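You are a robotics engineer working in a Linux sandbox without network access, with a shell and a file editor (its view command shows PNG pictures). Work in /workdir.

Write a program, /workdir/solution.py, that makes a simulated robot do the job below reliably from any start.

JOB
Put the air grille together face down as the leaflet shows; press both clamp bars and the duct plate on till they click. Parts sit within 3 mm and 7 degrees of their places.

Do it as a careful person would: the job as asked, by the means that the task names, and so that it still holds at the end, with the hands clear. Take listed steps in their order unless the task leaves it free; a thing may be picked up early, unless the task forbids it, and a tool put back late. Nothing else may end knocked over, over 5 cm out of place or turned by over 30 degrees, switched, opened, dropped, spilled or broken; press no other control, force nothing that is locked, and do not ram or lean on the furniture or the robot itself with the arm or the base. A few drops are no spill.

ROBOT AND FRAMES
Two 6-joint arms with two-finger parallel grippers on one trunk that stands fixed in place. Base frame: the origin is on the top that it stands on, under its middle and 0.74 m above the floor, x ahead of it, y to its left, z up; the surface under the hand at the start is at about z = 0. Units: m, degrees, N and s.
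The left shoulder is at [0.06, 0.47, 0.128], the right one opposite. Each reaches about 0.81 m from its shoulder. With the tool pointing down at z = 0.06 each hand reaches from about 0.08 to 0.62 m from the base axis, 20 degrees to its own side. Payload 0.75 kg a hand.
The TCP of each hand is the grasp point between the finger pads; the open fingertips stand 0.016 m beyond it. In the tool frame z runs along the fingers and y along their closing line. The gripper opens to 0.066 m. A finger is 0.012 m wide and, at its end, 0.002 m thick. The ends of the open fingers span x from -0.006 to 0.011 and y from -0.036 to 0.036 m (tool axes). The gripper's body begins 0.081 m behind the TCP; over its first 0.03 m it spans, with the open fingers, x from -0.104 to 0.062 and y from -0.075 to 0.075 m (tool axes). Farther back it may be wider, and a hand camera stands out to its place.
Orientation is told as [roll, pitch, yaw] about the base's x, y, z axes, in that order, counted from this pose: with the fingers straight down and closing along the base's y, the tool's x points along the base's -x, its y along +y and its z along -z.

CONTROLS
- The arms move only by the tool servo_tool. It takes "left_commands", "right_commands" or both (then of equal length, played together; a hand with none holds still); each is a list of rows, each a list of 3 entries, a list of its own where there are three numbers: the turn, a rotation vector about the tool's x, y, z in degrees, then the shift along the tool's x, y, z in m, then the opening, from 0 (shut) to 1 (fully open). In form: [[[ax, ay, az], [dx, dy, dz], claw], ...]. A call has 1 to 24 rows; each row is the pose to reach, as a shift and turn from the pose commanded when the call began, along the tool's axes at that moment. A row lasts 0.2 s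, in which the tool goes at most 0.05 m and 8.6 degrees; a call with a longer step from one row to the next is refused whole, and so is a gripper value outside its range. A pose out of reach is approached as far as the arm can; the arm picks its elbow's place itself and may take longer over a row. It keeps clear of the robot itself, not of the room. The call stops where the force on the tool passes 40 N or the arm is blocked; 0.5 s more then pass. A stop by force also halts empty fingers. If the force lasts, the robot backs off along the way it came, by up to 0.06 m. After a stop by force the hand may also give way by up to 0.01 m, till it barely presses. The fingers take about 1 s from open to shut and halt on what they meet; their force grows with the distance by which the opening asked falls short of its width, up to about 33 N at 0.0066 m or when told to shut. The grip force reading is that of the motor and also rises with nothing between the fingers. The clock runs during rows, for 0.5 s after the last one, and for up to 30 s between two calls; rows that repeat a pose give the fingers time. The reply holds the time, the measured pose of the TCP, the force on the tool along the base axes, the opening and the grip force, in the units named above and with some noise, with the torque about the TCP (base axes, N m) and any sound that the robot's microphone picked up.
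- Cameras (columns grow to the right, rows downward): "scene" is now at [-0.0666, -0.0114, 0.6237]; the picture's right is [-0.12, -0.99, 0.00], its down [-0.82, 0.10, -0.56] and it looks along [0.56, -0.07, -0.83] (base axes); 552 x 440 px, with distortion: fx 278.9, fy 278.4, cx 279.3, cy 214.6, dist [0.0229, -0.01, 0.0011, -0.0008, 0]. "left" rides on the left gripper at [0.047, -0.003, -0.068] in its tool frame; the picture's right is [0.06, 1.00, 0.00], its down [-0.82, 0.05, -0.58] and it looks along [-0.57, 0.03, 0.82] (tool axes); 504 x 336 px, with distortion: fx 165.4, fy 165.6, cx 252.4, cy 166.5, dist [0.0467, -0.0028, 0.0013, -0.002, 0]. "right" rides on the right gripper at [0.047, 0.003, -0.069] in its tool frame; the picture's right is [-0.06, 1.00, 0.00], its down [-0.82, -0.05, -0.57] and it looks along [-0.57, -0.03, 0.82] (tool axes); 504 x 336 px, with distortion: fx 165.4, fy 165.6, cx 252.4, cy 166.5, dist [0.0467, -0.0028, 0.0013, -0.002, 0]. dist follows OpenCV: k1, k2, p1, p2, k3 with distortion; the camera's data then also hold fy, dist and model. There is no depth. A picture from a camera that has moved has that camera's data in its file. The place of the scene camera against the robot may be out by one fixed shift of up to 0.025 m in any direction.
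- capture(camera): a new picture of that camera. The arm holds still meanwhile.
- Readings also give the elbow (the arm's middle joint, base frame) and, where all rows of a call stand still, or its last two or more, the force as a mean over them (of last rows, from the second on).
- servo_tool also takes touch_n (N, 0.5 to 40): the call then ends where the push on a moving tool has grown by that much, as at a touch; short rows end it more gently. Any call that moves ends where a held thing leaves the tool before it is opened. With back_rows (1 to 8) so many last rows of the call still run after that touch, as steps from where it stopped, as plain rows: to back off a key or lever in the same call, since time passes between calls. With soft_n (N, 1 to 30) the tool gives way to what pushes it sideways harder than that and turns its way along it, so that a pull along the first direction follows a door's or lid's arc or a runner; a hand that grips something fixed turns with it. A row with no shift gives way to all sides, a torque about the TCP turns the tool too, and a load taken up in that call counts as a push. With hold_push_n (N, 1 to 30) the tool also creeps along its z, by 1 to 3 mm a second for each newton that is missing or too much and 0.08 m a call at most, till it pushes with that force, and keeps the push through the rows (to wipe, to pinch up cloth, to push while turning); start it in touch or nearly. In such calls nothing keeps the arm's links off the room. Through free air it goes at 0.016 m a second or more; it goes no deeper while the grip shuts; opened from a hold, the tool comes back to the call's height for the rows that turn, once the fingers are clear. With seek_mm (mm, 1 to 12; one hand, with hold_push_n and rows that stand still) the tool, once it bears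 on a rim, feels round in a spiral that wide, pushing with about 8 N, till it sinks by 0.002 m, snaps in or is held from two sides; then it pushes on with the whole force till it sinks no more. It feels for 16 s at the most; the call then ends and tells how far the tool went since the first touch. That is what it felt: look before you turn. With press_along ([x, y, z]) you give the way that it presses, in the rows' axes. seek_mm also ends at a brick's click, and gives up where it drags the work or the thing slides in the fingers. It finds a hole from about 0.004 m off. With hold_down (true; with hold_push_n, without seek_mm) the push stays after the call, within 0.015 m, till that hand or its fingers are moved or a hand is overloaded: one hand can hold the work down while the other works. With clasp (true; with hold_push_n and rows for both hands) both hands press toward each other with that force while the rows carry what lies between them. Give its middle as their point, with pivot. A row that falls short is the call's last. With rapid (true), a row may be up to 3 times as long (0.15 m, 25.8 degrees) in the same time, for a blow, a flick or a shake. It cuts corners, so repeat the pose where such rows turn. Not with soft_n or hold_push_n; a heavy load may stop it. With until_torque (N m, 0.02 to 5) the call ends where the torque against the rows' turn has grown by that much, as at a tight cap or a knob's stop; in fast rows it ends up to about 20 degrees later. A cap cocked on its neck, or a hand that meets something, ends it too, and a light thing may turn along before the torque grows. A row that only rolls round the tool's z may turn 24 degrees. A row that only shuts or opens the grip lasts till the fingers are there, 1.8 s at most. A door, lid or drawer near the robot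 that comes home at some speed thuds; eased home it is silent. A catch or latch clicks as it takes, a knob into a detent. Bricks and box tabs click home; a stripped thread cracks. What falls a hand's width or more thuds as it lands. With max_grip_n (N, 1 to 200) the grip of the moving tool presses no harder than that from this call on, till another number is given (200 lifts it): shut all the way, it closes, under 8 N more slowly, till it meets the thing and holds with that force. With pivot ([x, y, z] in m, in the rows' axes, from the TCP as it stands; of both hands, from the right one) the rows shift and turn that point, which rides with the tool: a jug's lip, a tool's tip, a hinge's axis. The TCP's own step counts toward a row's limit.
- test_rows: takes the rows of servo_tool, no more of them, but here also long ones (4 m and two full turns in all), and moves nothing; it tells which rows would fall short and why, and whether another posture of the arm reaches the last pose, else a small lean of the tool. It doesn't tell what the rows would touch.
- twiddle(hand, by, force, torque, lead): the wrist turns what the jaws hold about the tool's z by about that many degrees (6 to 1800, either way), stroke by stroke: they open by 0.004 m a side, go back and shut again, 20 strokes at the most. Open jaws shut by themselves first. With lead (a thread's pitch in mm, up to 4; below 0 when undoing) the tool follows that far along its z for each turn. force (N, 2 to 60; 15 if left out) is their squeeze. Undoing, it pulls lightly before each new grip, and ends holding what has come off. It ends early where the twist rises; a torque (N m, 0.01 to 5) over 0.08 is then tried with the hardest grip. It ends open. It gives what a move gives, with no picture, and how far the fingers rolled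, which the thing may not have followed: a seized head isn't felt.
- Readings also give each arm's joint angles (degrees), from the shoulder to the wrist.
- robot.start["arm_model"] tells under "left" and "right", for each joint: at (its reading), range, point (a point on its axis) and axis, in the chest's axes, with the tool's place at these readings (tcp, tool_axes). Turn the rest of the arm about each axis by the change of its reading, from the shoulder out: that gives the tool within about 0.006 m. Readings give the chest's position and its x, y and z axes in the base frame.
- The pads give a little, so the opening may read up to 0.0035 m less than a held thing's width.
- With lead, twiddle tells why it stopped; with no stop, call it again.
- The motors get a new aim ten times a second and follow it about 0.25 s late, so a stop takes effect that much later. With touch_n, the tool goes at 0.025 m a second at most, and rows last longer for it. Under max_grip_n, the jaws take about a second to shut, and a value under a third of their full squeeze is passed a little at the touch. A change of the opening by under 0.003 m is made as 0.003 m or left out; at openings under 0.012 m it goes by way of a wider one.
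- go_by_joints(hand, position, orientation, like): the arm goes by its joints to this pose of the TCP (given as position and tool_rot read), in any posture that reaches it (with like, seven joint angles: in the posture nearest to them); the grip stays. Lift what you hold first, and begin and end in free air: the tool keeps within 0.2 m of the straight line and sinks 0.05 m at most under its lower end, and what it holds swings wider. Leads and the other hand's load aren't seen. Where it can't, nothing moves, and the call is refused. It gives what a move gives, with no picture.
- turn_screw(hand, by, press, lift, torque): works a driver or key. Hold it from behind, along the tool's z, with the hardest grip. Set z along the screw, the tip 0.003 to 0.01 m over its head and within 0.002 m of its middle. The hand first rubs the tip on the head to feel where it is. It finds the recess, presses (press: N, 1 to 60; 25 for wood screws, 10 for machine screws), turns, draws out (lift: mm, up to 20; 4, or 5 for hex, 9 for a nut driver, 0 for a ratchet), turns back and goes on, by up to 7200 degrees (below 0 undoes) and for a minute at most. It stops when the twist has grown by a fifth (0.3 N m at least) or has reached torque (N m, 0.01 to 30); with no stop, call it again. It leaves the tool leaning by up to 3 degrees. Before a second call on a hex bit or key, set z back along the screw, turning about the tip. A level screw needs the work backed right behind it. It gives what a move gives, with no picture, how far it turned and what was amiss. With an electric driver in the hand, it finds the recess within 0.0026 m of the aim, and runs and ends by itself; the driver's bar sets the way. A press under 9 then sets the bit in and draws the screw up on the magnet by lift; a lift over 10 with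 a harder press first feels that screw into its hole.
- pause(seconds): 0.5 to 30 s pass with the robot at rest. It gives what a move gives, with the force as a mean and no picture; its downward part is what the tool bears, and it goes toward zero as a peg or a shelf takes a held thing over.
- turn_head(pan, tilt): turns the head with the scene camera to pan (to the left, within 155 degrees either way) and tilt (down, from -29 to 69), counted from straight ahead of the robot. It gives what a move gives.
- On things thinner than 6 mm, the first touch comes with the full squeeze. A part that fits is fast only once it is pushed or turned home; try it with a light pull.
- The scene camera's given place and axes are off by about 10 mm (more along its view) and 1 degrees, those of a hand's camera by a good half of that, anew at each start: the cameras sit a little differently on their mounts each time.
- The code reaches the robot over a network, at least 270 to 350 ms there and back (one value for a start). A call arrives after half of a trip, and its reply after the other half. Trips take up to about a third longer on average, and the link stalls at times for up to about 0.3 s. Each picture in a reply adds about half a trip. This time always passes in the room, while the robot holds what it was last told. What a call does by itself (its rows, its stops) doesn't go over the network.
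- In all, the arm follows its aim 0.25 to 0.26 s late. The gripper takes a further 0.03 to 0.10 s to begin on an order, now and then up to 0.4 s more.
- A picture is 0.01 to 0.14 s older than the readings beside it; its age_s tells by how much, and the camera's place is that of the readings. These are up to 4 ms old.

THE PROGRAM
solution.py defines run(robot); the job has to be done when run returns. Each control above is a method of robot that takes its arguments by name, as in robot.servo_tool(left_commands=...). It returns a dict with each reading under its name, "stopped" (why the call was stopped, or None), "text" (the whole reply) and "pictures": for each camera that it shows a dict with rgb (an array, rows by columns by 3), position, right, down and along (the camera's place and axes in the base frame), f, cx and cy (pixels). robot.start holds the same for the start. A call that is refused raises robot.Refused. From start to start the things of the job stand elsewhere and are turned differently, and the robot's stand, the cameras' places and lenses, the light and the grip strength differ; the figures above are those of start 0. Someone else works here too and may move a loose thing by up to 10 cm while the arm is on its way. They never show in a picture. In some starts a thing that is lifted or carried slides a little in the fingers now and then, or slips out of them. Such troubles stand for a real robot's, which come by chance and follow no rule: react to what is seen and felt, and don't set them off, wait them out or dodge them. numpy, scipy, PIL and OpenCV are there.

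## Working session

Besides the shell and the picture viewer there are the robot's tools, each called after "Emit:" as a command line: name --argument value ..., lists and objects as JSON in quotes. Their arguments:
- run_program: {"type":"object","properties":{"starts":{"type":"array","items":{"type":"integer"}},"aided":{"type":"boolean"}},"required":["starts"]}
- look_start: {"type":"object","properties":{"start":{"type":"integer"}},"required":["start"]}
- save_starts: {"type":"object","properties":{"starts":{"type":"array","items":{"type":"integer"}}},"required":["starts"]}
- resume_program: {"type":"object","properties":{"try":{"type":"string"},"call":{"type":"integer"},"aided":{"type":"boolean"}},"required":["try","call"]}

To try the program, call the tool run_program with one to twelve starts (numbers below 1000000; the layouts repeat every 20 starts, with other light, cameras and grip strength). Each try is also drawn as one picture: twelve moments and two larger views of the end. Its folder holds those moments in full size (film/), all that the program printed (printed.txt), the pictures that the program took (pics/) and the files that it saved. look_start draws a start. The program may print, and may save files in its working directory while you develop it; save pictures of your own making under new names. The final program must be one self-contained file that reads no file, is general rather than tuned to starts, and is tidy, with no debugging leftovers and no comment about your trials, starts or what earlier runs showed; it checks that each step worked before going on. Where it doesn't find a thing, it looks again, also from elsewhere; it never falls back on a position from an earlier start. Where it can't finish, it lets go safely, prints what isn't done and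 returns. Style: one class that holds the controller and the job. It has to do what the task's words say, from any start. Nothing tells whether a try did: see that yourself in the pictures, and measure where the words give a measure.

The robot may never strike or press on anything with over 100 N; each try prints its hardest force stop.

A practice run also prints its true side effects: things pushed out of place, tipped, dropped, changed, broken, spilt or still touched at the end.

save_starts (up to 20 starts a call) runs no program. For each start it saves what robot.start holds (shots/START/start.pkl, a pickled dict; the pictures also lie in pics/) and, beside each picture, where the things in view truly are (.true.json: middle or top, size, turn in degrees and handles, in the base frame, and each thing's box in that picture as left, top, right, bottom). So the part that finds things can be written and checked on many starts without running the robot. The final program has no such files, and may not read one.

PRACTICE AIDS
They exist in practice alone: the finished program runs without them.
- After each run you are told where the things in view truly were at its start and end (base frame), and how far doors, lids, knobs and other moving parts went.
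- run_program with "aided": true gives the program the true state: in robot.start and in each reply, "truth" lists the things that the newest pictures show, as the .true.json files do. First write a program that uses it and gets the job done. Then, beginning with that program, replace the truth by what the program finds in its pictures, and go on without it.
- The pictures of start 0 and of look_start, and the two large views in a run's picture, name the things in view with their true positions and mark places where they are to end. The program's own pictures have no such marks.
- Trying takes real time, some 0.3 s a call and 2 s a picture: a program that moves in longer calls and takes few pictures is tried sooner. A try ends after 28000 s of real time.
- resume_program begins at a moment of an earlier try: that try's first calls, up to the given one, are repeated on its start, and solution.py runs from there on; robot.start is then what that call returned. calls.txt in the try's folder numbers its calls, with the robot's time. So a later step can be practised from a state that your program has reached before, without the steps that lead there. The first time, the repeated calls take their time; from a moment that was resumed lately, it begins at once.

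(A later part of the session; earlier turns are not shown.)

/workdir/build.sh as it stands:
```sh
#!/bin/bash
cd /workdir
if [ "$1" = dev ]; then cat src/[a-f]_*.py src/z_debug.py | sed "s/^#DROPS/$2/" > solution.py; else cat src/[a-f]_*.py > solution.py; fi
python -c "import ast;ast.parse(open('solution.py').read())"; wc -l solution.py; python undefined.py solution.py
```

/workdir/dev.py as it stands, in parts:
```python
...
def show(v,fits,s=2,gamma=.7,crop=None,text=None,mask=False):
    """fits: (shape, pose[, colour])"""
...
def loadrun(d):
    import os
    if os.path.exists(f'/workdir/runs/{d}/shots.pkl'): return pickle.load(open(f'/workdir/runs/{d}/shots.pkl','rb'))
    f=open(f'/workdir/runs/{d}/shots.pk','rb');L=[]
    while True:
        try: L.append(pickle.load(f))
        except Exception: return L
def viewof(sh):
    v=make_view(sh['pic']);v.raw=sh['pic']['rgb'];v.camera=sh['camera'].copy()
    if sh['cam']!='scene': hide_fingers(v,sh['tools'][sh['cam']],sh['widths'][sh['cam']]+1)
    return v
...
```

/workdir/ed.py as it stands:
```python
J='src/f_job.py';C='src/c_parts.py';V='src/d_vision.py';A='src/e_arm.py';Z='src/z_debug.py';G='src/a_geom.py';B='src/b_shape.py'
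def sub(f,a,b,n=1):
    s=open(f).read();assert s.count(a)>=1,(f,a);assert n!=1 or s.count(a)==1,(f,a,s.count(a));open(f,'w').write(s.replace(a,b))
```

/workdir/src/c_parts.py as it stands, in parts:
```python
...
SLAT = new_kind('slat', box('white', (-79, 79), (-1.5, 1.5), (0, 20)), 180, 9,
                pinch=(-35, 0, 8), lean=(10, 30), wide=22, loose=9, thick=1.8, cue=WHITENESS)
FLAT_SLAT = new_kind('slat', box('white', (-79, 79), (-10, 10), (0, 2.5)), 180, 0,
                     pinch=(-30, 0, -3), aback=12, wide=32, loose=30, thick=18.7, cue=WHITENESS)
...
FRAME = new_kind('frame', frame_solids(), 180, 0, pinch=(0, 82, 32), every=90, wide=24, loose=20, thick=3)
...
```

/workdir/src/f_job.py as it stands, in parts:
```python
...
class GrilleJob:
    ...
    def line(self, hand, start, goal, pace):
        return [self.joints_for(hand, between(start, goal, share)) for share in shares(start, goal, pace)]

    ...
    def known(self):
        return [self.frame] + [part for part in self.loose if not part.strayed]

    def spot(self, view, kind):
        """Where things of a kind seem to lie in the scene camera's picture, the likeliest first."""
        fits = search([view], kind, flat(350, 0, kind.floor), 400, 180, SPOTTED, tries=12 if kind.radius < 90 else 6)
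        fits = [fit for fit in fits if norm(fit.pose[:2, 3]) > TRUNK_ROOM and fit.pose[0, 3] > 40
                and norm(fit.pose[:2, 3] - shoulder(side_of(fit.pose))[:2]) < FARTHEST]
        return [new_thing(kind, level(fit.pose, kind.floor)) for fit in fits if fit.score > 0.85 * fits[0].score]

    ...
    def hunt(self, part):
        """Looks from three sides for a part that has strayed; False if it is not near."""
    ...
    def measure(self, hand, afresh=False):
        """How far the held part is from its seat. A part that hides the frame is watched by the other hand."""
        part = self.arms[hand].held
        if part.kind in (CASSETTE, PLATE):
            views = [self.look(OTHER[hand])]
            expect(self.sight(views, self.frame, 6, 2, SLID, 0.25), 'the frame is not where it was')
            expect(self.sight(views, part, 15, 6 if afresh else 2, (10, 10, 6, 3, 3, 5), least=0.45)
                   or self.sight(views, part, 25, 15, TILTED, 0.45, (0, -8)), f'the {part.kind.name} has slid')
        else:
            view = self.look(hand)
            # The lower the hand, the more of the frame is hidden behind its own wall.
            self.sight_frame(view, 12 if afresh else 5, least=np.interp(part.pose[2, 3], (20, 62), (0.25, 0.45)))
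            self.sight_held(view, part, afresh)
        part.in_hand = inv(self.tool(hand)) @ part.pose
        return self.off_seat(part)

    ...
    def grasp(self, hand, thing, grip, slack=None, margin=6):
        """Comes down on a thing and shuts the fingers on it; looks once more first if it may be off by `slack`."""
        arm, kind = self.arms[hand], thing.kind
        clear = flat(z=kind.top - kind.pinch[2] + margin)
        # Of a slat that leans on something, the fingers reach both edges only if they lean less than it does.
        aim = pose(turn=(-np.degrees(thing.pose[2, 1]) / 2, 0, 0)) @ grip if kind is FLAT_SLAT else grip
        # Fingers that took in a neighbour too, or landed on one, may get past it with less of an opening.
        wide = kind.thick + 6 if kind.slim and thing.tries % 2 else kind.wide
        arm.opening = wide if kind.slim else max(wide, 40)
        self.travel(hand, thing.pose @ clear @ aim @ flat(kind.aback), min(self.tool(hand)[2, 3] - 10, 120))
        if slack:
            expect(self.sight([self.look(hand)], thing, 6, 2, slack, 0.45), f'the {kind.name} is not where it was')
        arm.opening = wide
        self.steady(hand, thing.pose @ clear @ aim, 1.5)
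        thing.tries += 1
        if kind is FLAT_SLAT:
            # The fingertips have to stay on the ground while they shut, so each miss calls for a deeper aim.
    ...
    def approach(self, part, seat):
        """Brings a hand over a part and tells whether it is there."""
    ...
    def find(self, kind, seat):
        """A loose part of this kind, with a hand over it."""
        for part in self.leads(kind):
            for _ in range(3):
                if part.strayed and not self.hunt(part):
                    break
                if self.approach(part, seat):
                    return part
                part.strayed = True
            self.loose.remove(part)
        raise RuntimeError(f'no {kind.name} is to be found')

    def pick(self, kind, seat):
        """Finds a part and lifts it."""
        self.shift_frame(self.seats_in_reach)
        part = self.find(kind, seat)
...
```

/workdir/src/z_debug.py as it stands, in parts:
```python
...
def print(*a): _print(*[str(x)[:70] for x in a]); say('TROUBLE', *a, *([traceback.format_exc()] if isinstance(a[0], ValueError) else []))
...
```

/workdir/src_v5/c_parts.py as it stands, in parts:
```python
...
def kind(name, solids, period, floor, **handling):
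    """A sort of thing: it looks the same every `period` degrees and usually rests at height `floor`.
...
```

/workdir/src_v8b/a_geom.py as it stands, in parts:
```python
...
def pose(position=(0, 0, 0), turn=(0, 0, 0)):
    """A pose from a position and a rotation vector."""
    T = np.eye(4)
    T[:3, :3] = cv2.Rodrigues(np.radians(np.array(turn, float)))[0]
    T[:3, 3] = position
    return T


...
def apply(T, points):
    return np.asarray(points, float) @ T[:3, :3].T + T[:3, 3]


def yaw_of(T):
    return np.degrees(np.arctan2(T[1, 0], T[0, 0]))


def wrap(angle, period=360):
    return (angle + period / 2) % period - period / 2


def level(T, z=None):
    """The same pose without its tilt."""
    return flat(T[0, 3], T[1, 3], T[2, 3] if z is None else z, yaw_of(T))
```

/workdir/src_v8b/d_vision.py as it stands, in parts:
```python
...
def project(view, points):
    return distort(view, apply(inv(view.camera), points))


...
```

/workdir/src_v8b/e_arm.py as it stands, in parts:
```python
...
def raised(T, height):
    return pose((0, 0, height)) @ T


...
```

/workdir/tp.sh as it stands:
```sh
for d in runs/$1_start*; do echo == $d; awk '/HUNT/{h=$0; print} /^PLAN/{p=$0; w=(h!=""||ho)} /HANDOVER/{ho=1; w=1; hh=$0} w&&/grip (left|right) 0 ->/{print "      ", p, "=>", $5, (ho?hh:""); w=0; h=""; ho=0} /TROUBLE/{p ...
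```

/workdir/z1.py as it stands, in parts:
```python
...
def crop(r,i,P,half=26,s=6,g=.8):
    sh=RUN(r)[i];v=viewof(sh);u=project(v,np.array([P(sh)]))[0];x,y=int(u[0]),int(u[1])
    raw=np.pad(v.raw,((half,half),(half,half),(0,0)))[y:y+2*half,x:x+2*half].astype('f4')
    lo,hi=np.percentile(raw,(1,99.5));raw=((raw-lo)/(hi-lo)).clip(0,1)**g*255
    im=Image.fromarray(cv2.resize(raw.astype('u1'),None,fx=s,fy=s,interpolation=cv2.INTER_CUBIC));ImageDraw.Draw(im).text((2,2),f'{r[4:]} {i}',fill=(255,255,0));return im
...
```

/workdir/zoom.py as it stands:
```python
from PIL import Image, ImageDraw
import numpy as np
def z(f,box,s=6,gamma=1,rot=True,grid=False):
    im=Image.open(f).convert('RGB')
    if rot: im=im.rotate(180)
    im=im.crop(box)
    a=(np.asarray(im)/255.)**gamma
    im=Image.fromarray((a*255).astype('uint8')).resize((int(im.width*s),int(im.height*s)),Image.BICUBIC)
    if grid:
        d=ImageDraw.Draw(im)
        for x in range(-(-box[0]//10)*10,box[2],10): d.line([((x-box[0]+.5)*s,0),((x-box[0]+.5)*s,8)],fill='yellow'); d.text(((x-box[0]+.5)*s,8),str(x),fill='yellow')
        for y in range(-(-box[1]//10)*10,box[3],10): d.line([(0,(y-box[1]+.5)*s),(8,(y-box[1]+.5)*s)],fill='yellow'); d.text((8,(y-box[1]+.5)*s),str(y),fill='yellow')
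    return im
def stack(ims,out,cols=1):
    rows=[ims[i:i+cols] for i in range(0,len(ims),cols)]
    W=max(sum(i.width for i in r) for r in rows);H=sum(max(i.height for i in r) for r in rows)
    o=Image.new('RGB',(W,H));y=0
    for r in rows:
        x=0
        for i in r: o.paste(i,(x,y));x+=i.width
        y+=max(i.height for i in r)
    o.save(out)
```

Emit:
run_program --starts '[400,402,404,405]' --aided true

```text
start 400: the program ran to its end; ended at 1233 s after 509 calls; force stops 0; side effects: none; picture: runs/041_start400/film.png
truly, at the start (base frame, m): grille frame middle [0.335, 0.02, 0.022], turned -84.0 degrees; grille slat middle [0.225, 0.27, 0.019], turned -90.0 degrees; grille slat middle [0.253, 0.27, 0.019], turned -90.0 degrees; grille slat middle [0.281, 0.27, 0.019], turned -90.0 degrees; grille slat middle [0.309, 0.27, 0.019], turned -90.0 degrees; grille slat middle [0.337, 0.27, 0.019], turned -90.0 degrees; grille slat middle [0.365, 0.27, 0.019], turned -90.0 degrees; grille slat middle [0.393, 0.27, 0.019], turned -90.0 degrees; filter cassette middle [0.237, -0.291, 0.021], turned 123.0 degrees; draught shutter middle [0.537, 0.302, 0.028], turned -70.0 degrees; clamp bar middle [0.427, 0.27, 0.014], turned 0.0 degrees; clamp bar middle [0.459, 0.27, 0.014], turned 0.0 degrees; duct plate middle [0.485, -0.225, 0.032], turned -90.0 degrees; grille slat board middle [0.38, 0.27, 0.009], turned -90.0 degrees; grille filter board middle [0.39, -0.225, 0.005], turned -90.0 degrees; air grille leaflet middle [0.676, 0.02, 0.133], turned -90.0 degrees
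truly, at the end (base frame, m): grille frame middle [0.336, 0.021, 0.022], turned -83.0 degrees; grille slat middle [0.276, 0.014, 0.014], turned -83.0 degrees; grille slat middle [0.297, 0.015, 0.014], turned -83.0 degrees; grille slat middle [0.316, 0.019, 0.014], turned -83.0 degrees; grille slat middle [0.336, 0.02, 0.014], turned -84.0 degrees; grille slat middle [0.356, 0.023, 0.014], turned -84.0 degrees; grille slat middle [0.376, 0.025, 0.014], turned -83.0 degrees; grille slat middle [0.396, 0.027, 0.014], turned -84.0 degrees; filter cassette middle [0.237, -0.291, 0.021], turned 123.0 degrees; draught shutter middle [0.538, 0.301, 0.028], turned -70.0 degrees; clamp bar middle [0.428, 0.269, 0.014], turned 0.0 degrees; clamp bar middle [0.46, 0.269, 0.014], turned 0.0 degrees; duct plate middle [0.485, -0.225, 0.032], turned -90.0 degrees; grille slat board middle [0.381, 0.27, 0.009], turned -90.0 degrees; grille filter board middle [0.39, -0.225, 0.005], turned -90.0 degrees
dropped on purpose
put back on purpose
dropped on purpose
dropped on purpose
the fingers missed the slat
the slat has slipped out
the slat did not go in
dropped on purpose
The grille is assembled.

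start 402: the program ran to its end; ended at 1739 s after 522 calls; force stops 5, the hardest at 56 N; side effects: none; picture: runs/041_start402/film.png
truly, at the start (base frame, m): grille frame middle [0.29, 0.009, 0.022], turned -78.0 degrees; grille slat middle [0.168, 0.27, 0.019], turned -86.0 degrees; grille slat middle [0.196, 0.272, 0.019], turned -86.0 degrees; grille slat middle [0.224, 0.274, 0.019], turned -86.0 degrees; grille slat middle [0.252, 0.276, 0.019], turned -86.0 degrees; grille slat middle [0.28, 0.277, 0.019], turned -86.0 degrees; grille slat middle [0.308, 0.279, 0.019], turned -86.0 degrees; grille slat middle [0.336, 0.281, 0.019], turned -86.0 degrees; filter cassette middle [0.247, -0.25, 0.021], turned -89.0 degrees; draught shutter middle [0.46, 0.288, 0.028], turned -86.0 degrees; clamp bar middle [0.37, 0.283, 0.014], turned 4.0 degrees; clamp bar middle [0.402, 0.285, 0.014], turned 4.0 degrees; duct plate middle [0.442, -0.247, 0.032], turned -89.0 degrees; grille filter board middle [0.347, -0.249, 0.005], turned -89.0 degrees; grille slat board middle [0.323, 0.28, 0.009], turned -86.0 degrees; air grille leaflet middle [0.628, 0.002, 0.133], turned -89.0 degrees
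truly, at the end (base frame, m): grille frame middle [0.288, 0.011, 0.022], turned -78.0 degrees; grille slat middle [0.168, 0.267, 0.019], turned -85.0 degrees; grille slat middle [0.18, 0.26, 0.019], turned -85.0 degrees; grille slat middle [0.23, -0.002, 0.014], turned -78.0 degrees; grille slat middle [0.249, 0.002, 0.014], turned -78.0 degrees; grille slat middle [0.279, 0.282, 0.016], turned -85.0 degrees; grille slat middle [0.291, 0.272, 0.019], turned -85.0 degrees; grille slat middle [0.269, 0.006, 0.014], turned -78.0 degrees; filter cassette middle [0.247, -0.25, 0.021], turned -89.0 degrees; draught shutter middle [0.446, 0.288, 0.028], turned -85.0 degrees; clamp bar middle [0.356, 0.281, 0.014], turned 5.0 degrees; clamp bar middle [0.387, 0.283, 0.014], turned 5.0 degrees; duct plate middle [0.442, -0.247, 0.032], turned -89.0 degrees; grille slat board middle [0.306, 0.277, 0.009], turned -85.0 degrees; grille filter board middle [0.347, -0.249, 0.005], turned -89.0 degrees
dropped on purpose
the fingers missed the slat
stopped in row 4 (left hand): the force on the tool passed its limit a
the fingers missed the slat
the fingers missed the slat
stopped in row 7 (left hand): the force on the tool passed its limit a
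the fingers missed the slat
dropped on purpose
the fingers missed the slat
stopped in row 6 (left hand): the force on the tool passed its limit a
the fingers missed the slat
the fingers missed the slat
the fingers missed the slat
stopped in row 7 (left hand): the force on the tool passed its limit a
the fingers missed the slat
the fingers missed the slat
stopped in row 7 (left hand): the force on the tool passed its limit a
the fingers missed the slat
the fingers missed the slat
the fingers missed the slat
the fingers missed the slat
Not fitted: slat, slat, slat, slat

start 404: the program ran to its end; ended at 1367 s after 504 calls; force stops 1, the hardest at 45 N; side effects: none; picture: runs/041_start404/film.png
truly, at the start (base frame, m): grille frame middle [0.292, -0.018, 0.022], turned -83.0 degrees; grille slat middle [0.166, 0.238, 0.019], turned -89.0 degrees; grille slat middle [0.194, 0.239, 0.019], turned -89.0 degrees; grille slat middle [0.222, 0.239, 0.019], turned -89.0 degrees; grille slat middle [0.25, 0.239, 0.019], turned -89.0 degrees; grille slat middle [0.278, 0.24, 0.019], turned -89.0 degrees; grille slat middle [0.306, 0.24, 0.019], turned -89.0 degrees; grille slat middle [0.334, 0.24, 0.019], turned -89.0 degrees; filter cassette middle [0.198, -0.26, 0.021], turned -23.0 degrees; draught shutter middle [0.481, 0.264, 0.028], turned -170.0 degrees; clamp bar middle [0.368, 0.241, 0.014], turned 1.0 degrees; clamp bar middle [0.4, 0.241, 0.014], turned 1.0 degrees; duct plate middle [0.435, -0.275, 0.032], turned -90.0 degrees; grille slat board middle [0.321, 0.24, 0.009], turned -89.0 degrees; air grille leaflet middle [0.626, -0.03, 0.133], turned -90.0 degrees; grille filter board middle [0.34, -0.275, 0.005], turned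 -90.0 degrees
truly, at the end (base frame, m): grille frame middle [0.292, -0.017, 0.022], turned -83.0 degrees; grille slat middle [0.233, -0.023, 0.014], turned -83.0 degrees; grille slat middle [0.252, -0.022, 0.014], turned -83.0 degrees; grille slat middle [0.272, -0.02, 0.014], turned 97.0 degrees; grille slat middle [0.292, -0.017, 0.014], turned -83.0 degrees; grille slat middle [0.312, -0.015, 0.014], turned -83.0 degrees; grille slat middle [0.332, -0.013, 0.014], turned -83.0 degrees; grille slat middle [0.352, -0.009, 0.014], turned -84.0 degrees; filter cassette middle [0.198, -0.26, 0.021], turned -23.0 degrees; draught shutter middle [0.479, 0.264, 0.028], turned -170.0 degrees; clamp bar middle [0.377, 0.236, 0.016], turned -1.0 degrees; clamp bar middle [0.399, 0.241, 0.014], turned 1.0 degrees; duct plate middle [0.435, -0.275, 0.032], turned -90.0 degrees; grille filter board middle [0.34, -0.275, 0.005], turned -90.0 degrees; grille slat board middle [0.32, 0.24, 0.009], turned -89.0 degrees
dropped on purpose
the frame is not where it was
the frame is not where it was
the frame is not where it was
put back on purpose
dropped on purpose
stopped in row 4 (left hand): the force on the tool passed its limit a
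dropped on purpose
dropped on purpose
the fingers missed the slat
the fingers missed the slat
The grille is assembled.

start 405: the program ran to its end; ended at 913 s after 355 calls; force stops 0; side effects: none; picture: runs/041_start405/film.png
truly, at the start (base frame, m): grille frame middle [0.285, -0.029, 0.022], turned -90.0 degrees; grille slat middle [0.171, 0.216, 0.019], turned -89.0 degrees; grille slat middle [0.199, 0.217, 0.019], turned -89.0 degrees; grille slat middle [0.227, 0.217, 0.019], turned -89.0 degrees; grille slat middle [0.255, 0.218, 0.019], turned -89.0 degrees; grille slat middle [0.283, 0.219, 0.019], turned -89.0 degrees; grille slat middle [0.311, 0.22, 0.019], turned -89.0 degrees; grille slat middle [0.339, 0.22, 0.019], turned -89.0 degrees; filter cassette middle [0.24, -0.275, 0.021], turned -90.0 degrees; draught shutter middle [0.469, 0.32, 0.028], turned 67.0 degrees; clamp bar middle [0.372, 0.221, 0.014], turned 1.0 degrees; clamp bar middle [0.404, 0.222, 0.014], turned 1.0 degrees; duct plate middle [0.435, -0.275, 0.032], turned -90.0 degrees; grille slat board middle [0.326, 0.22, 0.009], turned -89.0 degrees; grille filter board middle [0.34, -0.275, 0.005], turned -90.0 degrees; air grille leaflet middle [0.626, -0.03, 0.133], turned -90.0 degrees
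truly, at the end (base frame, m): grille frame middle [0.285, -0.024, 0.022], turned -92.0 degrees; grille slat middle [0.122, 0.167, 0.002], turned -85.0 degrees; grille slat middle [0.159, -0.018, 0.01], turned -92.0 degrees; grille slat middle [0.204, 0.208, 0.019], turned -73.0 degrees; grille slat middle [0.232, 0.203, 0.016], turned -84.0 degrees; grille slat middle [0.272, 0.206, 0.019], turned -84.0 degrees; grille slat middle [0.299, 0.21, 0.019], turned -84.0 degrees; grille slat middle [0.328, 0.212, 0.019], turned -84.0 degrees; filter cassette middle [0.24, -0.275, 0.021], turned -90.0 degrees; draught shutter middle [0.458, 0.319, 0.028], turned 71.0 degrees; clamp bar middle [0.368, 0.215, 0.014], turned 7.0 degrees; clamp bar middle [0.4, 0.218, 0.014], turned 6.0 degrees; duct plate middle [0.435, -0.275, 0.032], turned -90.0 degrees; grille filter board middle [0.34, -0.275, 0.005], turned -90.0 degrees; grille slat board middle [0.314, 0.211, 0.009], turned -84.0 degrees
dropped on purpose
the fingers missed the slat
put back on purpose
the slat cannot be brought over its seat
the frame is not where it was
the slat cannot be brought over its seat
the slat cannot be brought over its seat
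the slat did not go in
the frame is not where it was
the slat cannot be brought over its seat
Not fitted: slat, slat, slat, slat, slat, slat, slat
```

```bash
cd /workdir; bash tp.sh 041; python ho.py 041 | cut -c1-200
```

```text
== runs/041_start400
! dropped on purpose
 FLAT_SLAT [208.8 254.9 9.2] yaw -90 tilt 1 truth [205. 258. 11.] yaw -90.0 tilt 90
 left FLAT_SLAT 0 lean 0 at [208.8 256.4 11.6 0.9 0.5 -89.8] => 18.8 
 right SLAT 0 lean 20 at [286.6 5. 134.2 -0.1 -67.6 164.9] => 1.8 HANDOVER 135 est tilt 45
! put back on purpose
 SLAT [216.7 4.1 8.5] yaw 96 tilt 3 truth [208. 6. 11.] yaw -84.0 tilt 180
 left SLAT 0 lean 10 at [218.5 5.2 -2.1 -1.9 -2.4 96. ] => 1.8 
 CHECK slat True
 CHECK slat True
! dropped on purpose
 FLAT_SLAT [282.4 267.1 17.9] yaw -83 tilt 1 truth [278. 269. 19.] yaw -83.0 tilt 90
 left FLAT_SLAT 2 lean 0 at [281.8 268.5 20.9 0.7 0.9 -83.1] => 18.8 
 right SLAT 2 lean 20 at [287.7 5.3 133.7 0.7 -69.4 165.2] => 1.8 HANDOVER 135 est tilt 46
 CHECK slat True
 CHECK slat True
! dropped on purpose
 FLAT_SLAT [339.4 281.3 19.9] yaw -96 tilt 33 truth [334. 282. 21.] yaw -96.0 tilt 57
 left FLAT_SLAT 4 lean 0 at [335.9 284.2 21.2 29.1 -23.3 -94. ] => 7.2 
! the fingers missed the slat
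 FLAT_SLAT [331.8 281.1 13.9] yaw -89 tilt 28 truth [326. 282. 16.] yaw -90.0 tilt 57
 left FLAT_SLAT 4 lean 0 at [328.1 284.3 16.5 23.4 -20.7 -87.4] => 18.4 
! the slat has slipped out
 FLAT_SLAT [327.1 276.7 13.5] yaw -90 tilt 29 truth [322. 279. 16.] yaw -90.0 tilt 57
 left FLAT_SLAT 4 lean 0 at [327.9 279.7 19.9 -22.4 23.1 -88.4] => 1.8 
! the slat did not go in
 SLAT [216.8 2.7 8.3] yaw -85 tilt 2 truth [208. 5. 10.] yaw -84.0 tilt 0
 left SLAT 4 lean 10 at [218.5 3.8 -1.3 1.9 -1.6 -84.3] => 1.8 
 CHECK slat True
 CHECK slat True
! dropped on purpose
 FLAT_SLAT [394.6 278.5 18.5] yaw -84 tilt 1 truth [389. 278. 19.] yaw -84.0 tilt 90
 left FLAT_SLAT 6 lean 0 at [393.6 279.9 20.9 -0.6 1.2 -83.9] => 18.8 
 right SLAT 6 lean 20 at [286.3 4.8 131.8 2.5 -68.5 162.7] => 1.8 HANDOVER 134 est tilt 46
 CHECK slat True
! The grille is assembled.
== runs/041_start402
! dropped on purpose
 FLAT_SLAT [181.5 274.8 13.6] yaw -88 tilt 27 truth [179. 278. 16.] yaw -86.0 tilt 57
 left FLAT_SLAT 0 lean 0 at [183.2 275.4 15.5 -20.6 20.8 -86. ] => 9.7 
! the fingers missed the slat
 SLAT [181.4 276. 17.8] yaw -87 tilt 15 truth [179. 278. 19.] yaw -86.0 tilt 16
! stopped in row 4 (left hand): the force on the tool passed its limit at 44 N (the readings are from after the sto
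 SLAT [181.5 275.8 20.9] yaw -87 tilt 15 truth [179. 278. 19.] yaw -86.0 tilt 16
 left SLAT 0 lean 10 at [186.8 269.3 12.8 -12.3 11. -86.2] => 8.3 
! the fingers missed the slat
! the fingers missed the slat
 FLAT_SLAT [178.4 274.7 15. ] yaw -87 tilt 34 truth [176. 276. 16.] yaw -86.0 tilt 57
! stopped in row 7 (left hand): the force on the tool passed its limit at 41 N (the readings are from after the sto
 FLAT_SLAT [178.5 273.8 17.6] yaw -87 tilt 4 truth [177. 275. 19.] yaw -86.0 tilt 90
 left FLAT_SLAT 0 lean 0 at [178.8 275. 19.8 3.5 -2.1 -87. ] => 21.4 
! the fingers missed the slat
 CHECK slat True
 CHECK slat True
! dropped on purpose
 FLAT_SLAT [286.4 279.8 12.7] yaw -87 tilt 25 truth [282. 285. 16.] yaw -86.0 tilt 57
 left FLAT_SLAT 2 lean 10 at [286.6 282.2 15.5 -19.6 18.8 -85.7] => 9.9 
! the fingers missed the slat
 FLAT_SLAT [169.4 272.7 19.3] yaw -86 tilt 3 truth [168. 273. 19.] yaw -85.0 tilt 90
! stopped in row 6 (left hand): the force on the tool passed its limit at 56 N (the readings are from after the sto
 FLAT_SLAT [169.8 271.4 16. ] yaw -86 tilt 6 truth [168. 273. 19.] yaw -85.0 tilt 90
 left FLAT_SLAT 2 lean 0 at [170. 271.9 19.8 -4.4 4.6 -86.3] => 21.4 
! the fingers missed the slat
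 CHECK slat True
 SLAT [290.6 275.9 15.6] yaw -86 tilt 14 truth [290. 277. 19.] yaw -85.0 tilt 0
 left SLAT 3 lean 10 at [288.3 276.7 6.5 -8. 12.9 -85.9] => 10.1 
! the fingers missed the slat
 SLAT [293.8 274.7 18.4] yaw -86 tilt 2 truth [290. 277. 19.] yaw -85.0 tilt 0
 left SLAT 3 lean 10 at [288.4 283.9 12.6 -0.8 2. -86.1] => 0.0 
! the fingers missed the slat
 FLAT_SLAT [282.3 281.5 15.1] yaw -86 tilt 32 truth [279. 284. 16.] yaw -85.0 tilt 57
! stopped in row 7 (left hand): the force on the tool passed its limit at 41 N (the readings are from after the sto
 FLAT_SLAT [173.6 268.5 16.8] yaw -86 tilt 4 truth [172. 270. 19.] yaw -85.0 tilt 90
 left FLAT_SLAT 3 lean 0 at [173.4 269.3 20.7 -2.1 3.3 -86.4] => 21.4 
! the fingers missed the slat
 FLAT_SLAT [173.3 268.3 16.8] yaw -86 tilt 3 truth [171. 270. 19.] yaw -85.0 tilt 90
 left FLAT_SLAT 3 lean 0 at [173. 269. 20.6 -2. 2.8 -86.4] => 21.4 
! the fingers missed the slat
 FLAT_SLAT [173.3 268.3 16. ] yaw -86 tilt 5 truth [171. 269. 19.] yaw -85.0 tilt 90
! stopped in row 7 (left hand): the force on the tool passed its limit at 44 N (the readings are from after the sto
 FLAT_SLAT [172.9 267.5 17.1] yaw -86 tilt 2 truth [171. 269. 19.] yaw -85.0 tilt 90
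 left FLAT_SLAT 3 lean 0 at [172.6 269.3 20.2 -0.8 1.7 -86.4] => 21.4 
! the fingers missed the slat
 FLAT_SLAT [171.9 267.8 16.5] yaw -86 tilt 3 truth [170. 269. 19.] yaw -85.0 tilt 90
 left FLAT_SLAT 3 lean 0 at [172.1 268.8 20.1 -2.4 2.9 -86.3] => 21.4 
! the fingers missed the slat
 FLAT_SLAT [171.2 267.2 16.6] yaw -86 tilt 4 truth [169. 268. 19.] yaw -85.0 tilt 90
 left FLAT_SLAT 3 lean 0 at [171.4 267.7 19.9 -2.9 3.4 -86.3] => 21.4 
! the fingers missed the slat
 FLAT_SLAT [170.6 265.8 17. ] yaw -86 tilt 3 truth [169. 267. 19.] yaw -85.0 tilt 90
 left FLAT_SLAT 3 lean 0 at [171.3 266.7 20.4 -1.9 2.8 -86.2] => 21.4 
! the fingers missed the slat
! Not fitted: slat, slat, slat, slat
== runs/041_start404
! dropped on purpose
 FLAT_SLAT [153.9 240.6 13.5] yaw -88 tilt 26 truth [153. 245. 15.] yaw -89.0 tilt 60
 left FLAT_SLAT 0 lean 0 at [153.8 243.9 12.9 20.6 -19.6 -86.6] => 18.7 
 right SLAT 0 lean 20 at [287.6 7. 133. -0.6 -70.1 164.6] => 1.8 HANDOVER 135 est tilt 46
! the frame is not where it was
 SLAT [172.4 -31.5 9.7] yaw 98 tilt 7 truth [165. -32. 10.] yaw -83.0 tilt 179
 right SLAT 0 lean 10 at [174. -32.4 2.8 -5.4 -5.4 97.9] => 1.8 
! the frame is not where it was
! the frame is not where it was
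 SLAT [173. -30.7 9.8] yaw 97 tilt 6 truth [166. -32. 10.] yaw -84.0 tilt 180
 right SLAT 0 lean 10 at [173.9 -31.4 2.4 -5.2 -4.9 97. ] => 1.8 
! put back on purpose
 SLAT [174.3 -30.9 10.3] yaw 98 tilt 7 truth [166. -32. 10.] yaw -83.0 tilt 180
 right SLAT 0 lean 10 at [175.2 -32.2 3. -6. -5.4 97.4] => 1.8 
 CHECK slat True
 CHECK slat True
! dropped on purpose
 SLAT [239.5 251.1 18.2] yaw -89 tilt 8 truth [237. 253. 19.] yaw -90.0 tilt 0
! stopped in row 4 (left hand): the force on the tool passed its limit at 45 N (the readings are from after the sto
 SLAT [239.5 251.4 19. ] yaw -89 tilt 7 truth [237. 253. 19.] yaw -90.0 tilt 0
 left SLAT 2 lean 10 at [240.5 253.6 7.7 5.5 -4.8 -88.8] => 1.8 
 CHECK slat True
 CHECK slat True
! dropped on purpose
 FLAT_SLAT [280.6 242.4 17.8] yaw -80 tilt 2 truth [279. 243. 19.] yaw -81.0 tilt 90
 left FLAT_SLAT 4 lean 0 at [280.5 243.1 18.8 -1.2 1.4 -80.2] => 18.8 
 right SLAT 4 lean 20 at [287.7 8.6 134.2 -2.3 -73.9 163.1] => 1.8 HANDOVER 133 est tilt 49
 CHECK slat True
 CHECK slat True
! dropped on purpose
 FLAT_SLAT [353.7 237.7 14. ] yaw -88 tilt 21 truth [351. 237. 15.] yaw -89.0 tilt 64
 left FLAT_SLAT 6 lean 0 at [352.1 239.4 17.4 -16.6 16.4 -87.5] => 0.0 
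! the fingers missed the slat
 FLAT_SLAT [350.1 236.7 14.3] yaw -88 tilt 24 truth [348. 237. 16.] yaw -89.0 tilt 57
 left FLAT_SLAT 6 lean 0 at [349.7 238.2 16.4 -19.5 18.4 -87. ] => 0.0 
! the fingers missed the slat
 FLAT_SLAT [340.6 237.5 18.2] yaw -88 tilt 1 truth [339. 237. 19.] yaw -89.0 tilt 90
 left FLAT_SLAT 6 lean 0 at [340.5 238.1 19.4 -0. 0.5 -87.8] => 18.8 
 right SLAT 6 lean 20 at [289. 6.9 135.6 -2.7 -71.2 163.6] => 1.8 HANDOVER 45 est tilt 47
 CHECK slat True
! The grille is assembled.
== runs/041_start405
! dropped on purpose
 FLAT_SLAT [184.1 202.8 14.9] yaw -89 tilt 27 truth [183. 207. 16.] yaw -89.0 tilt 57
 left FLAT_SLAT 0 lean 0 at [186.1 202.8 16.5 -21.2 21.9 -88. ] => 9.8 
! the fingers missed the slat
 SLAT [184. 203.7 20.7] yaw -89 tilt 16 truth [182. 207. 19.] yaw -88.0 tilt 16
 SLAT [188. 203.8 22. ] yaw -90 tilt 6 truth [182. 207. 19.] yaw -88.0 tilt 16
 left SLAT 0 lean 10 at [194.7 206.2 11.8 4.7 -5. -88.9] => 2.1 
! put back on purpose
 SLAT [156.5 -29.8 10.4] yaw -92 tilt 1 truth [156. -32. 10.] yaw -90.0 tilt 0
 right SLAT 0 lean 10 at [156.6 -30.5 1.7 -0.1 0.6 -92.3] => 1.8 
! the slat cannot be brought over its seat
 SLAT [159.6 -27.1 9.8] yaw -93 tilt 0 truth [159. -28. 10.] yaw -90.0 tilt 0
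 right SLAT 0 lean 10 at [159.9 -27.6 2.6 0.2 0.1 -92.5] => 1.8 
! the frame is not where it was
! the slat cannot be brought over its seat
 SLAT [159.8 -27.1 10.1] yaw -93 tilt 1 truth [159. -29. 10.] yaw -90.0 tilt 0
 right SLAT 0 lean 10 at [160. -27.1 1.7 1. -0.2 -92.6] => 1.8 
! the slat cannot be brought over its seat
! the slat did not go in
 SLAT [157.5 -20. 10.5] yaw -94 tilt 1 truth [157. -22. 10.] yaw -91.0 tilt 0
 right SLAT 0 lean 10 at [157.3 -20.1 2.5 0.5 0.4 -93.4] => 1.8 
! the frame is not where it was
! the slat cannot be brought over its seat
! Not fitted: slat, slat, slat, slat, slat, slat, slat
```

```bash
cd /workdir; n=$(grep -n "put back on purpose" runs/041_start405/dev.txt | head -1 | cut -d: -f1); sed -n "$((n-22)),$((n+75))p" runs/041_start405/dev.txt | cut -c1-170
```

```text
  look 21 left #74 t=256.2 real=218
   search SLAT 20 sc 0.47 d [ 1.6  4.5 -3.9  0.  -0.2  2.6] [0.44] 0.2s
  look 22 left #76 t=259.6 real=219
  look 23 left #78 t=263.5 real=221
  look 24 left #80 t=267.4 real=222
   search FRAME 9 sc 0.43 d [ 3.6 -2.2 -0.6 -0.2  0.   1. ] [] 1.5s
   search SLAT 120 sc 0.63 d [-0.   7.8 12.1  5.9 -0.2 -0.1] [0.42, 0.41] 9.8s
   search FLAT_SLAT 120 sc 0.38 d [  1.2  17.3  12.7 -20.3   0.7   0.5] [0.34, 0.33] 8.9s
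>> HUNT True SLAT [188.  203.8  22. ] yaw -90 tilt 6 truth [182. 207.  19.] yaw -88.0 tilt 16
  look 25 left #82 t=292.9 real=266
   search SLAT 20 sc 0.71 d [-2.4  5.7 -0.8  0.3 -0.   0.5] [0.61] 0.2s
PLAN left SLAT 0 lean 10 at [194.7 206.2  11.8   4.7  -5.  -88.9] tidy False
  look 26 left #84 t=295.7 real=267
   search SLAT 6 sc 0.84 d [-6.9 -0.6 -0.5  0.  -0.  -0.1] [] 0.2s
  grip left 0 -> 2.1 #91 32.9
  look 27 left #94 t=314.2 real=279
   search FRAME 12 sc 0.66 d [ 1.4  1.3 -1.   0.3 -0.3  1.3] [0.36] 0.5s
   held d [-6.5 -0.  -9.4 -0.  17.2  0. ]
   MEASURE [-0.7 -2.8 51.3 -0.1 17.9 -1.4] truth [ 3. -3. 48.] yaw -1 tilt 16 F [-1.1, 5.2, -1.2]
>> free_hands [True] {} #94
>> put_back ['left'] {} #97
  grip left 9 -> 9.6 #105 0.1
TROUBLE put back on purpose
>> free_hands [] {'let_go': False} #106
>> find_frame [] {} #109
  look 28 right #112 t=350.3 real=294
   search FRAME 120 sc 0.59 d [-1.2 -1.5  1.2 -0.  -0.3 -1.3] [0.39, 0.38] 3.5s
  look 29 right #115 t=363.1 real=302
  look 30 right #117 t=366.8 real=305
  look 31 right #119 t=370.7 real=307
   search FRAME 9 sc 0.48 d [ 0.8  1.2 -1.3  0.3 -0.1 -0.4] [] 1.3s
   search SLAT 120 sc 0.65 d [-3.2 -2.1  0.4 -0.5  0.4 -1.4] [0.61, 0.53] 9.6s
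   search FLAT_SLAT 120 sc 0.45 d [ 9.7  4.2 26.7 55.4 -0.6 -1.3] [0.42, 0.42] 8.9s
>> HUNT True SLAT [156.5 -29.8  10.4] yaw -92 tilt 1 truth [156. -32.  10.] yaw -90.0 tilt 0
  look 32 right #121 t=394.3 real=344
   search SLAT 20 sc 0.83 d [ 0.8  0.3  1.4  0.1 -0.1  0.2] [0.71] 0.2s
PLAN right SLAT 0 lean 10 at [156.6 -30.5   1.7  -0.1   0.6 -92.3] tidy False
  look 33 right #123 t=397.0 real=345
   search SLAT 6 sc 0.77 d [ 0.3 -0.6  1.9  0.1 -0.3 -0.1] [] 0.2s
  grip right 0 -> 1.8 #126 32.7
  look 34 right #129 t=407.9 real=351
   search FRAME 12 sc 0.45 d [ 2.7 -1.4  2.3  0.2  0.2  0.1] [0.29] 0.4s
   held d [-0.   0.   3.9 -0.   6.5 -0. ]
   MEASURE [-14.7  -0.2  61.6  -0.    5.9   0.1] truth [-11.   0.  56.] yaw 0 tilt 0 F [0.3, 2.4, 0.4]
  look 35 right #133 t=413.9 real=355
   search FRAME 5 sc 0.47 d [-3.3  0.3 -0.2  0.4  0.   0.2] [] 0.3s
   held d [ 1.7 -0.  -4.3  0.  -7.3 -0. ]
   MEASURE [ 5.  -0.7 43.  -0.3 -7.  -0.2] truth [ 3. -1. 42.] yaw 0 tilt 6 F [-1.2, -0.9, 0.0]
  look 36 right #139 t=422.9 real=361
   search FRAME 5 sc 0.41 d [ 3.4  0.1  0.1  0.3 -0.  -0.3] [0.19] 0.4s
   held d [-1.3  0.   5.9 -0.   9.5 -0. ]
   MEASURE [-4.6  0.3 51.9  0.2  9.6  0.2] truth [-2.  1. 45.] yaw 0 tilt 1 F [0.5, 3.1, 0.3]
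  look 37 right #144 t=430.5 real=366
   search FRAME 5 sc 0.44 d [-3.6 -0.1 -0.2  0.4  0.1  0.3] [0.16] 0.4s
   held d [ 2.2  0.  -5.3 -0.  -9.  -0. ]
   MEASURE [ 4.5 -0.4 42.  -0.1 -9.  -0.2] truth [ 2.  0. 40.] yaw 0 tilt 9 F [1.5, 5.1, 0.1]
  look 38 right #146 t=433.3 real=369
   search FRAME 5 sc 0.39 d [ 3.7  0.4 -0.1  0.4 -0.2 -0.4] [] 0.4s
   held d [-1.3  0.   5.9  0.   9.5 -0. ]
   MEASURE [-3.6 -0.2 52.1  0.   9.5  0.3] truth [-1.  0. 44.] yaw 0 tilt 0 F [-0.7, -1.8, -1.5]
TROUBLE the slat cannot be brought over its seat
>> free_hands [] {'let_go': True} #146
>> put_back ['right'] {} #149
  grip right 9 -> 9.6 #155 0.1
>> find_frame [] {} #156
  look 39 right #158 t=454.8 real=380
   search FRAME 120 sc 0.60 d [-3.9 -0.5  1.3 -0.  -0.3  0.4] [0.39, 0.37] 3.8s
  look 40 right #161 t=467.9 real=392
  look 41 right #163 t=471.6 real=394
  look 42 right #165 t=475.4 real=395
   search FRAME 9 sc 0.50 d [ 1.2  1.1 -1.5  0.4 -0.  -0.4] [0.17] 1.7s
   search SLAT 120 sc 0.61 d [-1.9  0.7 -0.2 -0.   0.3 -0.1] [0.51, 0.51] 9.7s
   search FLAT_SLAT 120 sc 0.47 d [ -2.6   6.8  13.5 -23.5   0.7   0.2] [0.47, 0.42] 9.4s
>> HUNT True SLAT [159.6 -27.1   9.8] yaw -93 tilt 0 truth [159. -28.  10.] yaw -90.0 tilt 0
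  look 43 right #167 t=500.4 real=427
   search SLAT 20 sc 0.84 d [ 0.5  0.3  2.8  0.1 -0.1  0.1] [0.72] 0.2s
PLAN right SLAT 0 lean 10 at [159.9 -27.6   2.6   0.2   0.1 -92.5] tidy False
  look 44 right #169 t=503.1 real=428
   search SLAT 6 sc 0.80 d [-0.1 -0.8  1.2  0.1 -0.1  0. ] [] 0.2s
  grip right 0 -> 1.8 #172 32.9
  look 45 right #175 t=513.7 real=433
   search FRAME 12 sc 0.41 d [ 2.9 -1.1  2.4  0.3 -0.  -0. ] [0.26] 0.4s
   held d [-0.1  0.   4.1 -0.   6.7 -0. ]
   MEASURE [-15.3   0.6  60.3  -0.1   6.4   0.2] truth [-12.   1.  54.] yaw 0 tilt 0 F [0.4, 1.6, -1.0]
  look 46 right #179 t=519.6 real=437
   search FRAME 5 sc 0.47 d [-3.3 -0.1 -0.2  0.4  0.   0.4] [] 0.3s
   held d [ 1.7  0.  -4.5 -0.  -7.5 -0. ]
   MEASURE [ 4.7  0.1 42.4 -0.1 -7.5 -0.4] truth [ 3.  0. 41.] yaw 0 tilt 7 F [0.6, 2.9, -1.5]
  look 47 right #181 t=522.3 real=439
   search FRAME 5 sc 0.33 d [ 0.2 -0.2  0.5  0.2  0.6  0.3] [] 0.3s
TROUBLE the frame is not where it was
>> free_hands [] {'let_go': False} #181
>> find_frame [] {} #184
  look 48 left #187 t=537.2 real=448
   search FRAME 120 sc 0.70 d [ 0.5  1.4 -0.5  0.1  0.1  1. ] [0.5, 0.48] 4.0s
  look 49 right #190 t=551.5 real=460
   search FRAME 12 sc 0.44 d [ 2.6 -1.2  2.6  0.3  0.2 -1.2] [0.31] 0.4s
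   held d [-1.4 -0.   3.5  0.   5.5 -0. ]
```

```bash
cd /workdir; cat > w6.py <<'EOF'
from dev import *
ims=[];r=sys.argv[1];S=loadrun(r)
for i in eval(sys.argv[2]):
    s=S[i];v=viewof(s);k=4
    im=show(v,[],s=k,gamma=.8);d=ImageDraw.Draw(im)
    f=[f for f in s['fits'] if f[0]!='FRAME']
    if f:
      K=globals()[f[-1][0]]
      for T,c in ((f[-1][3],(0,255,255)),(f[-1][1],(255,0,0))):
        for p in (project(v,apply(T,[(x,0,z) for x in (-79,79) for z in (0,K.top)]))+.5)*k: d.line([p[0]+8,p[1],p[0]+22,p[1]],fill=c) if c[0] else d.line([p[0]-8,p[1],p[0]-22,p[1]],fill=c)
    im=im.crop([c*k for c in (222,20,282,290)]);ImageDraw.Draw(im).text((2,2),f'{r} {i}',fill=(255,255,0));ims.append(im)
stack(ims,'v/a.png',len(ims))
EOF
python w6.py 041_start405 "[34,35,36,37,38,45]"
```

```text
(no output)
```

View /workdir/v/a.png

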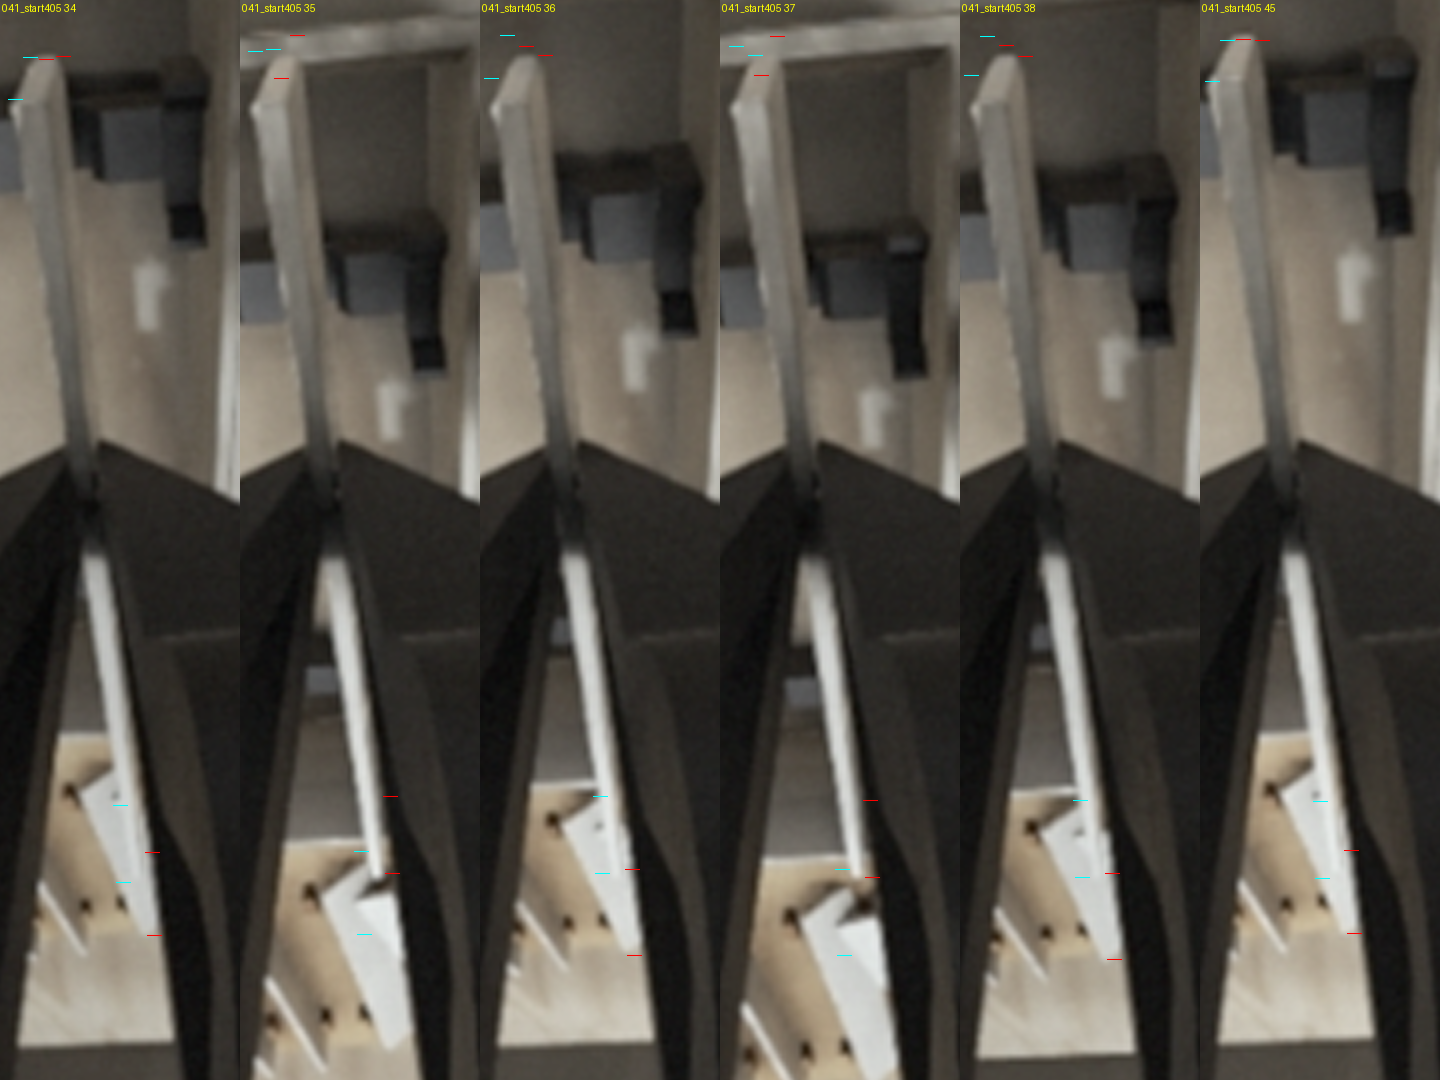

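```bash
cd /workdir; cat runs/0[23][0-9]_start*/dev.txt runs/04*_start*/dev.txt 2>/dev/null | python -c "
import sys,re,numpy as np
L=sys.stdin.read().split('\n');A=[];B=[]
for l in L:
    m=re.match(r'   search FRAME 12 sc ([\d.]+) d \[.*?\] \[(.*?)\]',l)
    if m: A.append(float(m.group(1))); B+= [float(x) for x in m.group(2).split(',') if x][:1]
print(len(A),np.percentile(A,[0.1,.5,1,2,5,25,50])); print(len(B),np.percentile(B,[5,25,50,75,95,99]))
"; for f in runs/0[23][0-9]_start*/dev.txt runs/04*_start*/dev.txt; do awk -v f=$f '/search FRAME/{if(p){print f, prev, "->", $0; p=0}; last=$0} /TROUBLE the frame is not/{p=1; prev=last}' $f; done 2>/dev/null | sed 's/runs.//; s/.dev.txt//; s/search FRAME//g; s/[0-9.]*s\( \|$\)/ /g; s/  */ /g' | cut -c1-170 | tail -40
```

```text
1020 [0.40019 0.41095 0.44    0.4738  0.62    0.7     0.75   ]
865 [0.302 0.41  0.53  0.66  0.73  0.76 ]
023_start45 6 sc 0.39 d [-0.5 0.2 0. -0. 0. -0.1] [] -> 120 sc 0.57 d [ 0. -0.2 2. 0.5 0.5 -0.2] [0.36, 0.34] 
023_start47 6 sc 0.31 d [ 0.1 0.4 0. -0. -0. -0.1] [] -> 120 sc 0.56 d [-0.8 1.5 1.1 -0.1 0. -0.4] [0.37, 0.33] 
023_start47 6 sc 0.30 d [ 0.6 -0.1 -0. -0. 0. 0. ] [] -> 120 sc 0.55 d [-1.3 1.4 1.3 -0. 0.1 -0.4] [0.38, 0.33] 
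025_start64 5 sc 0.33 d [ 0.3 -0.5 0.6 0.6 0.5 0.5] [] -> 120 sc 0.91 d [ 0.3 40.3 1.1 -0. 0.1 0. ] [0.67, 0.65] 
028_start146 6 sc 0.07 d [ 5.6 0.5 -5.6 -0. -0.1 -0.1] [] -> 120 sc 0.78 d [68. 0.7 0.8 0.1 0. -0.3] [0.56, 0.51] 
037_start406 6 sc 0.05 d [ 1.2 2.4 0.3 -0.1 -0. 0.1] [] -> 120 sc 0.77 d [60.3 -1.3 0.3 0.3 0.1 4.5] [0.58, 0.53] 
039_start404 12 sc 0.42 d [ 2.7 1.2 2.5 0.9 0.3 -0.9] [0.26] -> 120 sc 0.55 d [-0.1 -0.2 0.6 0.1 -0.3 -0. ] [0.39, 0.39] 
040_start404 12 sc 0.41 d [ 2.8 1.5 2.5 0.8 0.5 -0.9] [0.21] -> 120 sc 0.69 d [ 1. -0. -0.3 -0. 0. -0.7] [0.5, 0.47] 
040_start404 12 sc 0.41 d [ 2.1 1.6 3.5 0.8 0.4 -0.3] [0.27] -> 120 sc 0.70 d [ 0.1 -0.5 -0.5 -0.1 -0. -0. ] [0.5, 0.47] 
041_start404 12 sc 0.40 d [ 0.8 1.4 2.1 0.7 -0.1 -0.7] [0.26] -> 120 sc 0.55 d [-0.2 -0. 0.9 0.1 -0.3 -0.1] [0.39, 0.38] 
041_start404 12 sc 0.42 d [ 4.2 0.7 1.7 0.5 0.3 -0.3] [] -> 120 sc 0.70 d [ 2.7 -0.5 -0.1 -0. 0. -0.3] [0.52, 0.51] 
041_start404 12 sc 0.38 d [ 1.4 1. 2.8 0.5 0.2 -0.2] [0.22] -> 120 sc 0.55 d [-1. 0.4 0.9 0. -0.3 0.6] [0.39, 0.38] 
041_start405 5 sc 0.33 d [ 0.2 -0.2 0.5 0.2 0.6 0.3] [] -> 120 sc 0.70 d [ 0.5 1.4 -0.5 0.1 0.1 1. ] [0.5, 0.48] 
041_start405 5 sc 0.31 d [ 0.1 0.9 -1.1 0.5 -0.7 -0.7] [0.14] -> 120 sc 0.70 d [-2.3 1.1 -0.5 0.1 0.1 1.2] [0.5, 0.48] 
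```

```bash
cd /workdir; cat > p2.py <<'EOF'
from ed import *
sub(J,"(20, 62), (0.25, 0.45)","(20, 62), (0.22, 0.38)")
sub(J,'''    def spot(self, view, kind):''','''    def beside(self, part, distance):
        """The long parts that lie alongside a part within a distance, other than as they were laid out."""
        limits, here = (80, distance, 16, 20), inv(level(part.pose))
        return [other for other in self.known() if other.kind.slim and not (other.tidy and part.tidy) and other != part
                and (abs(np.r_[apply(here, other.pose[:3, 3]), wrap(yaw_of(here @ other.pose), 180)]) < limits).all()]

    def spot(self, view, kind):''')
sub(J,"""        # Of a slat that leans on something, the fingers reach both edges only if they lean less than it does.
""","""        neighbours = self.beside(thing, 25) if kind.slim else []
        if kind is SLAT and any(other.kind is FLAT_SLAT for other in neighbours):
            grip = raised(grip, 5)
        # Of a slat that leans on something, the fingers reach both edges only if they lean less than it does.
""")
sub(J,"""        # Fingers that took in a neighbour too, or landed on one, may get past it with less of an opening.
        wide = kind.thick + 6 if kind.slim and thing.tries % 2 else kind.wide
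""","""        # Less of an opening gets past a neighbour; after a miss, the other opening is tried.
        wide = kind.thick + 6 if kind.slim and (thing.tries + bool(neighbours)) % 2 else kind.wide
""")
sub(J,"""                if part.strayed and not self.hunt(part):
                    break
                if self.approach(part, seat):
                    return part
                part.strayed = True
            self.loose.remove(part)
""","""                if part.strayed and not self.hunt(part):
                    break
                # Between a fallen slat and one that stands there is no room for a finger, so it waits its turn.
                if part.kind is FLAT_SLAT and any(p.kind is SLAT and p.tries < 3 for p in self.beside(part, 40)):
                    break
                if self.approach(part, seat):
                    return part
                part.strayed = True
            if part.strayed:
                self.loose.remove(part)
""")
EOF
python p2.py; ./build.sh dev "MODE = 'topple'"; grep -n "identity" src/*.py
```

```text
1671 solution.py
undefined []
no attr [] unused methods [] unused globals [] long []
src/c_parts.py:57:    return Record(identity=object(), name=name, shape=shape, period=period, floor=floor, top=size[2],
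src/f_job.py:32:    return Record(identity=object(), kind=kind, pose=T, strayed=strayed, tidy=not strayed, tries=0)
```

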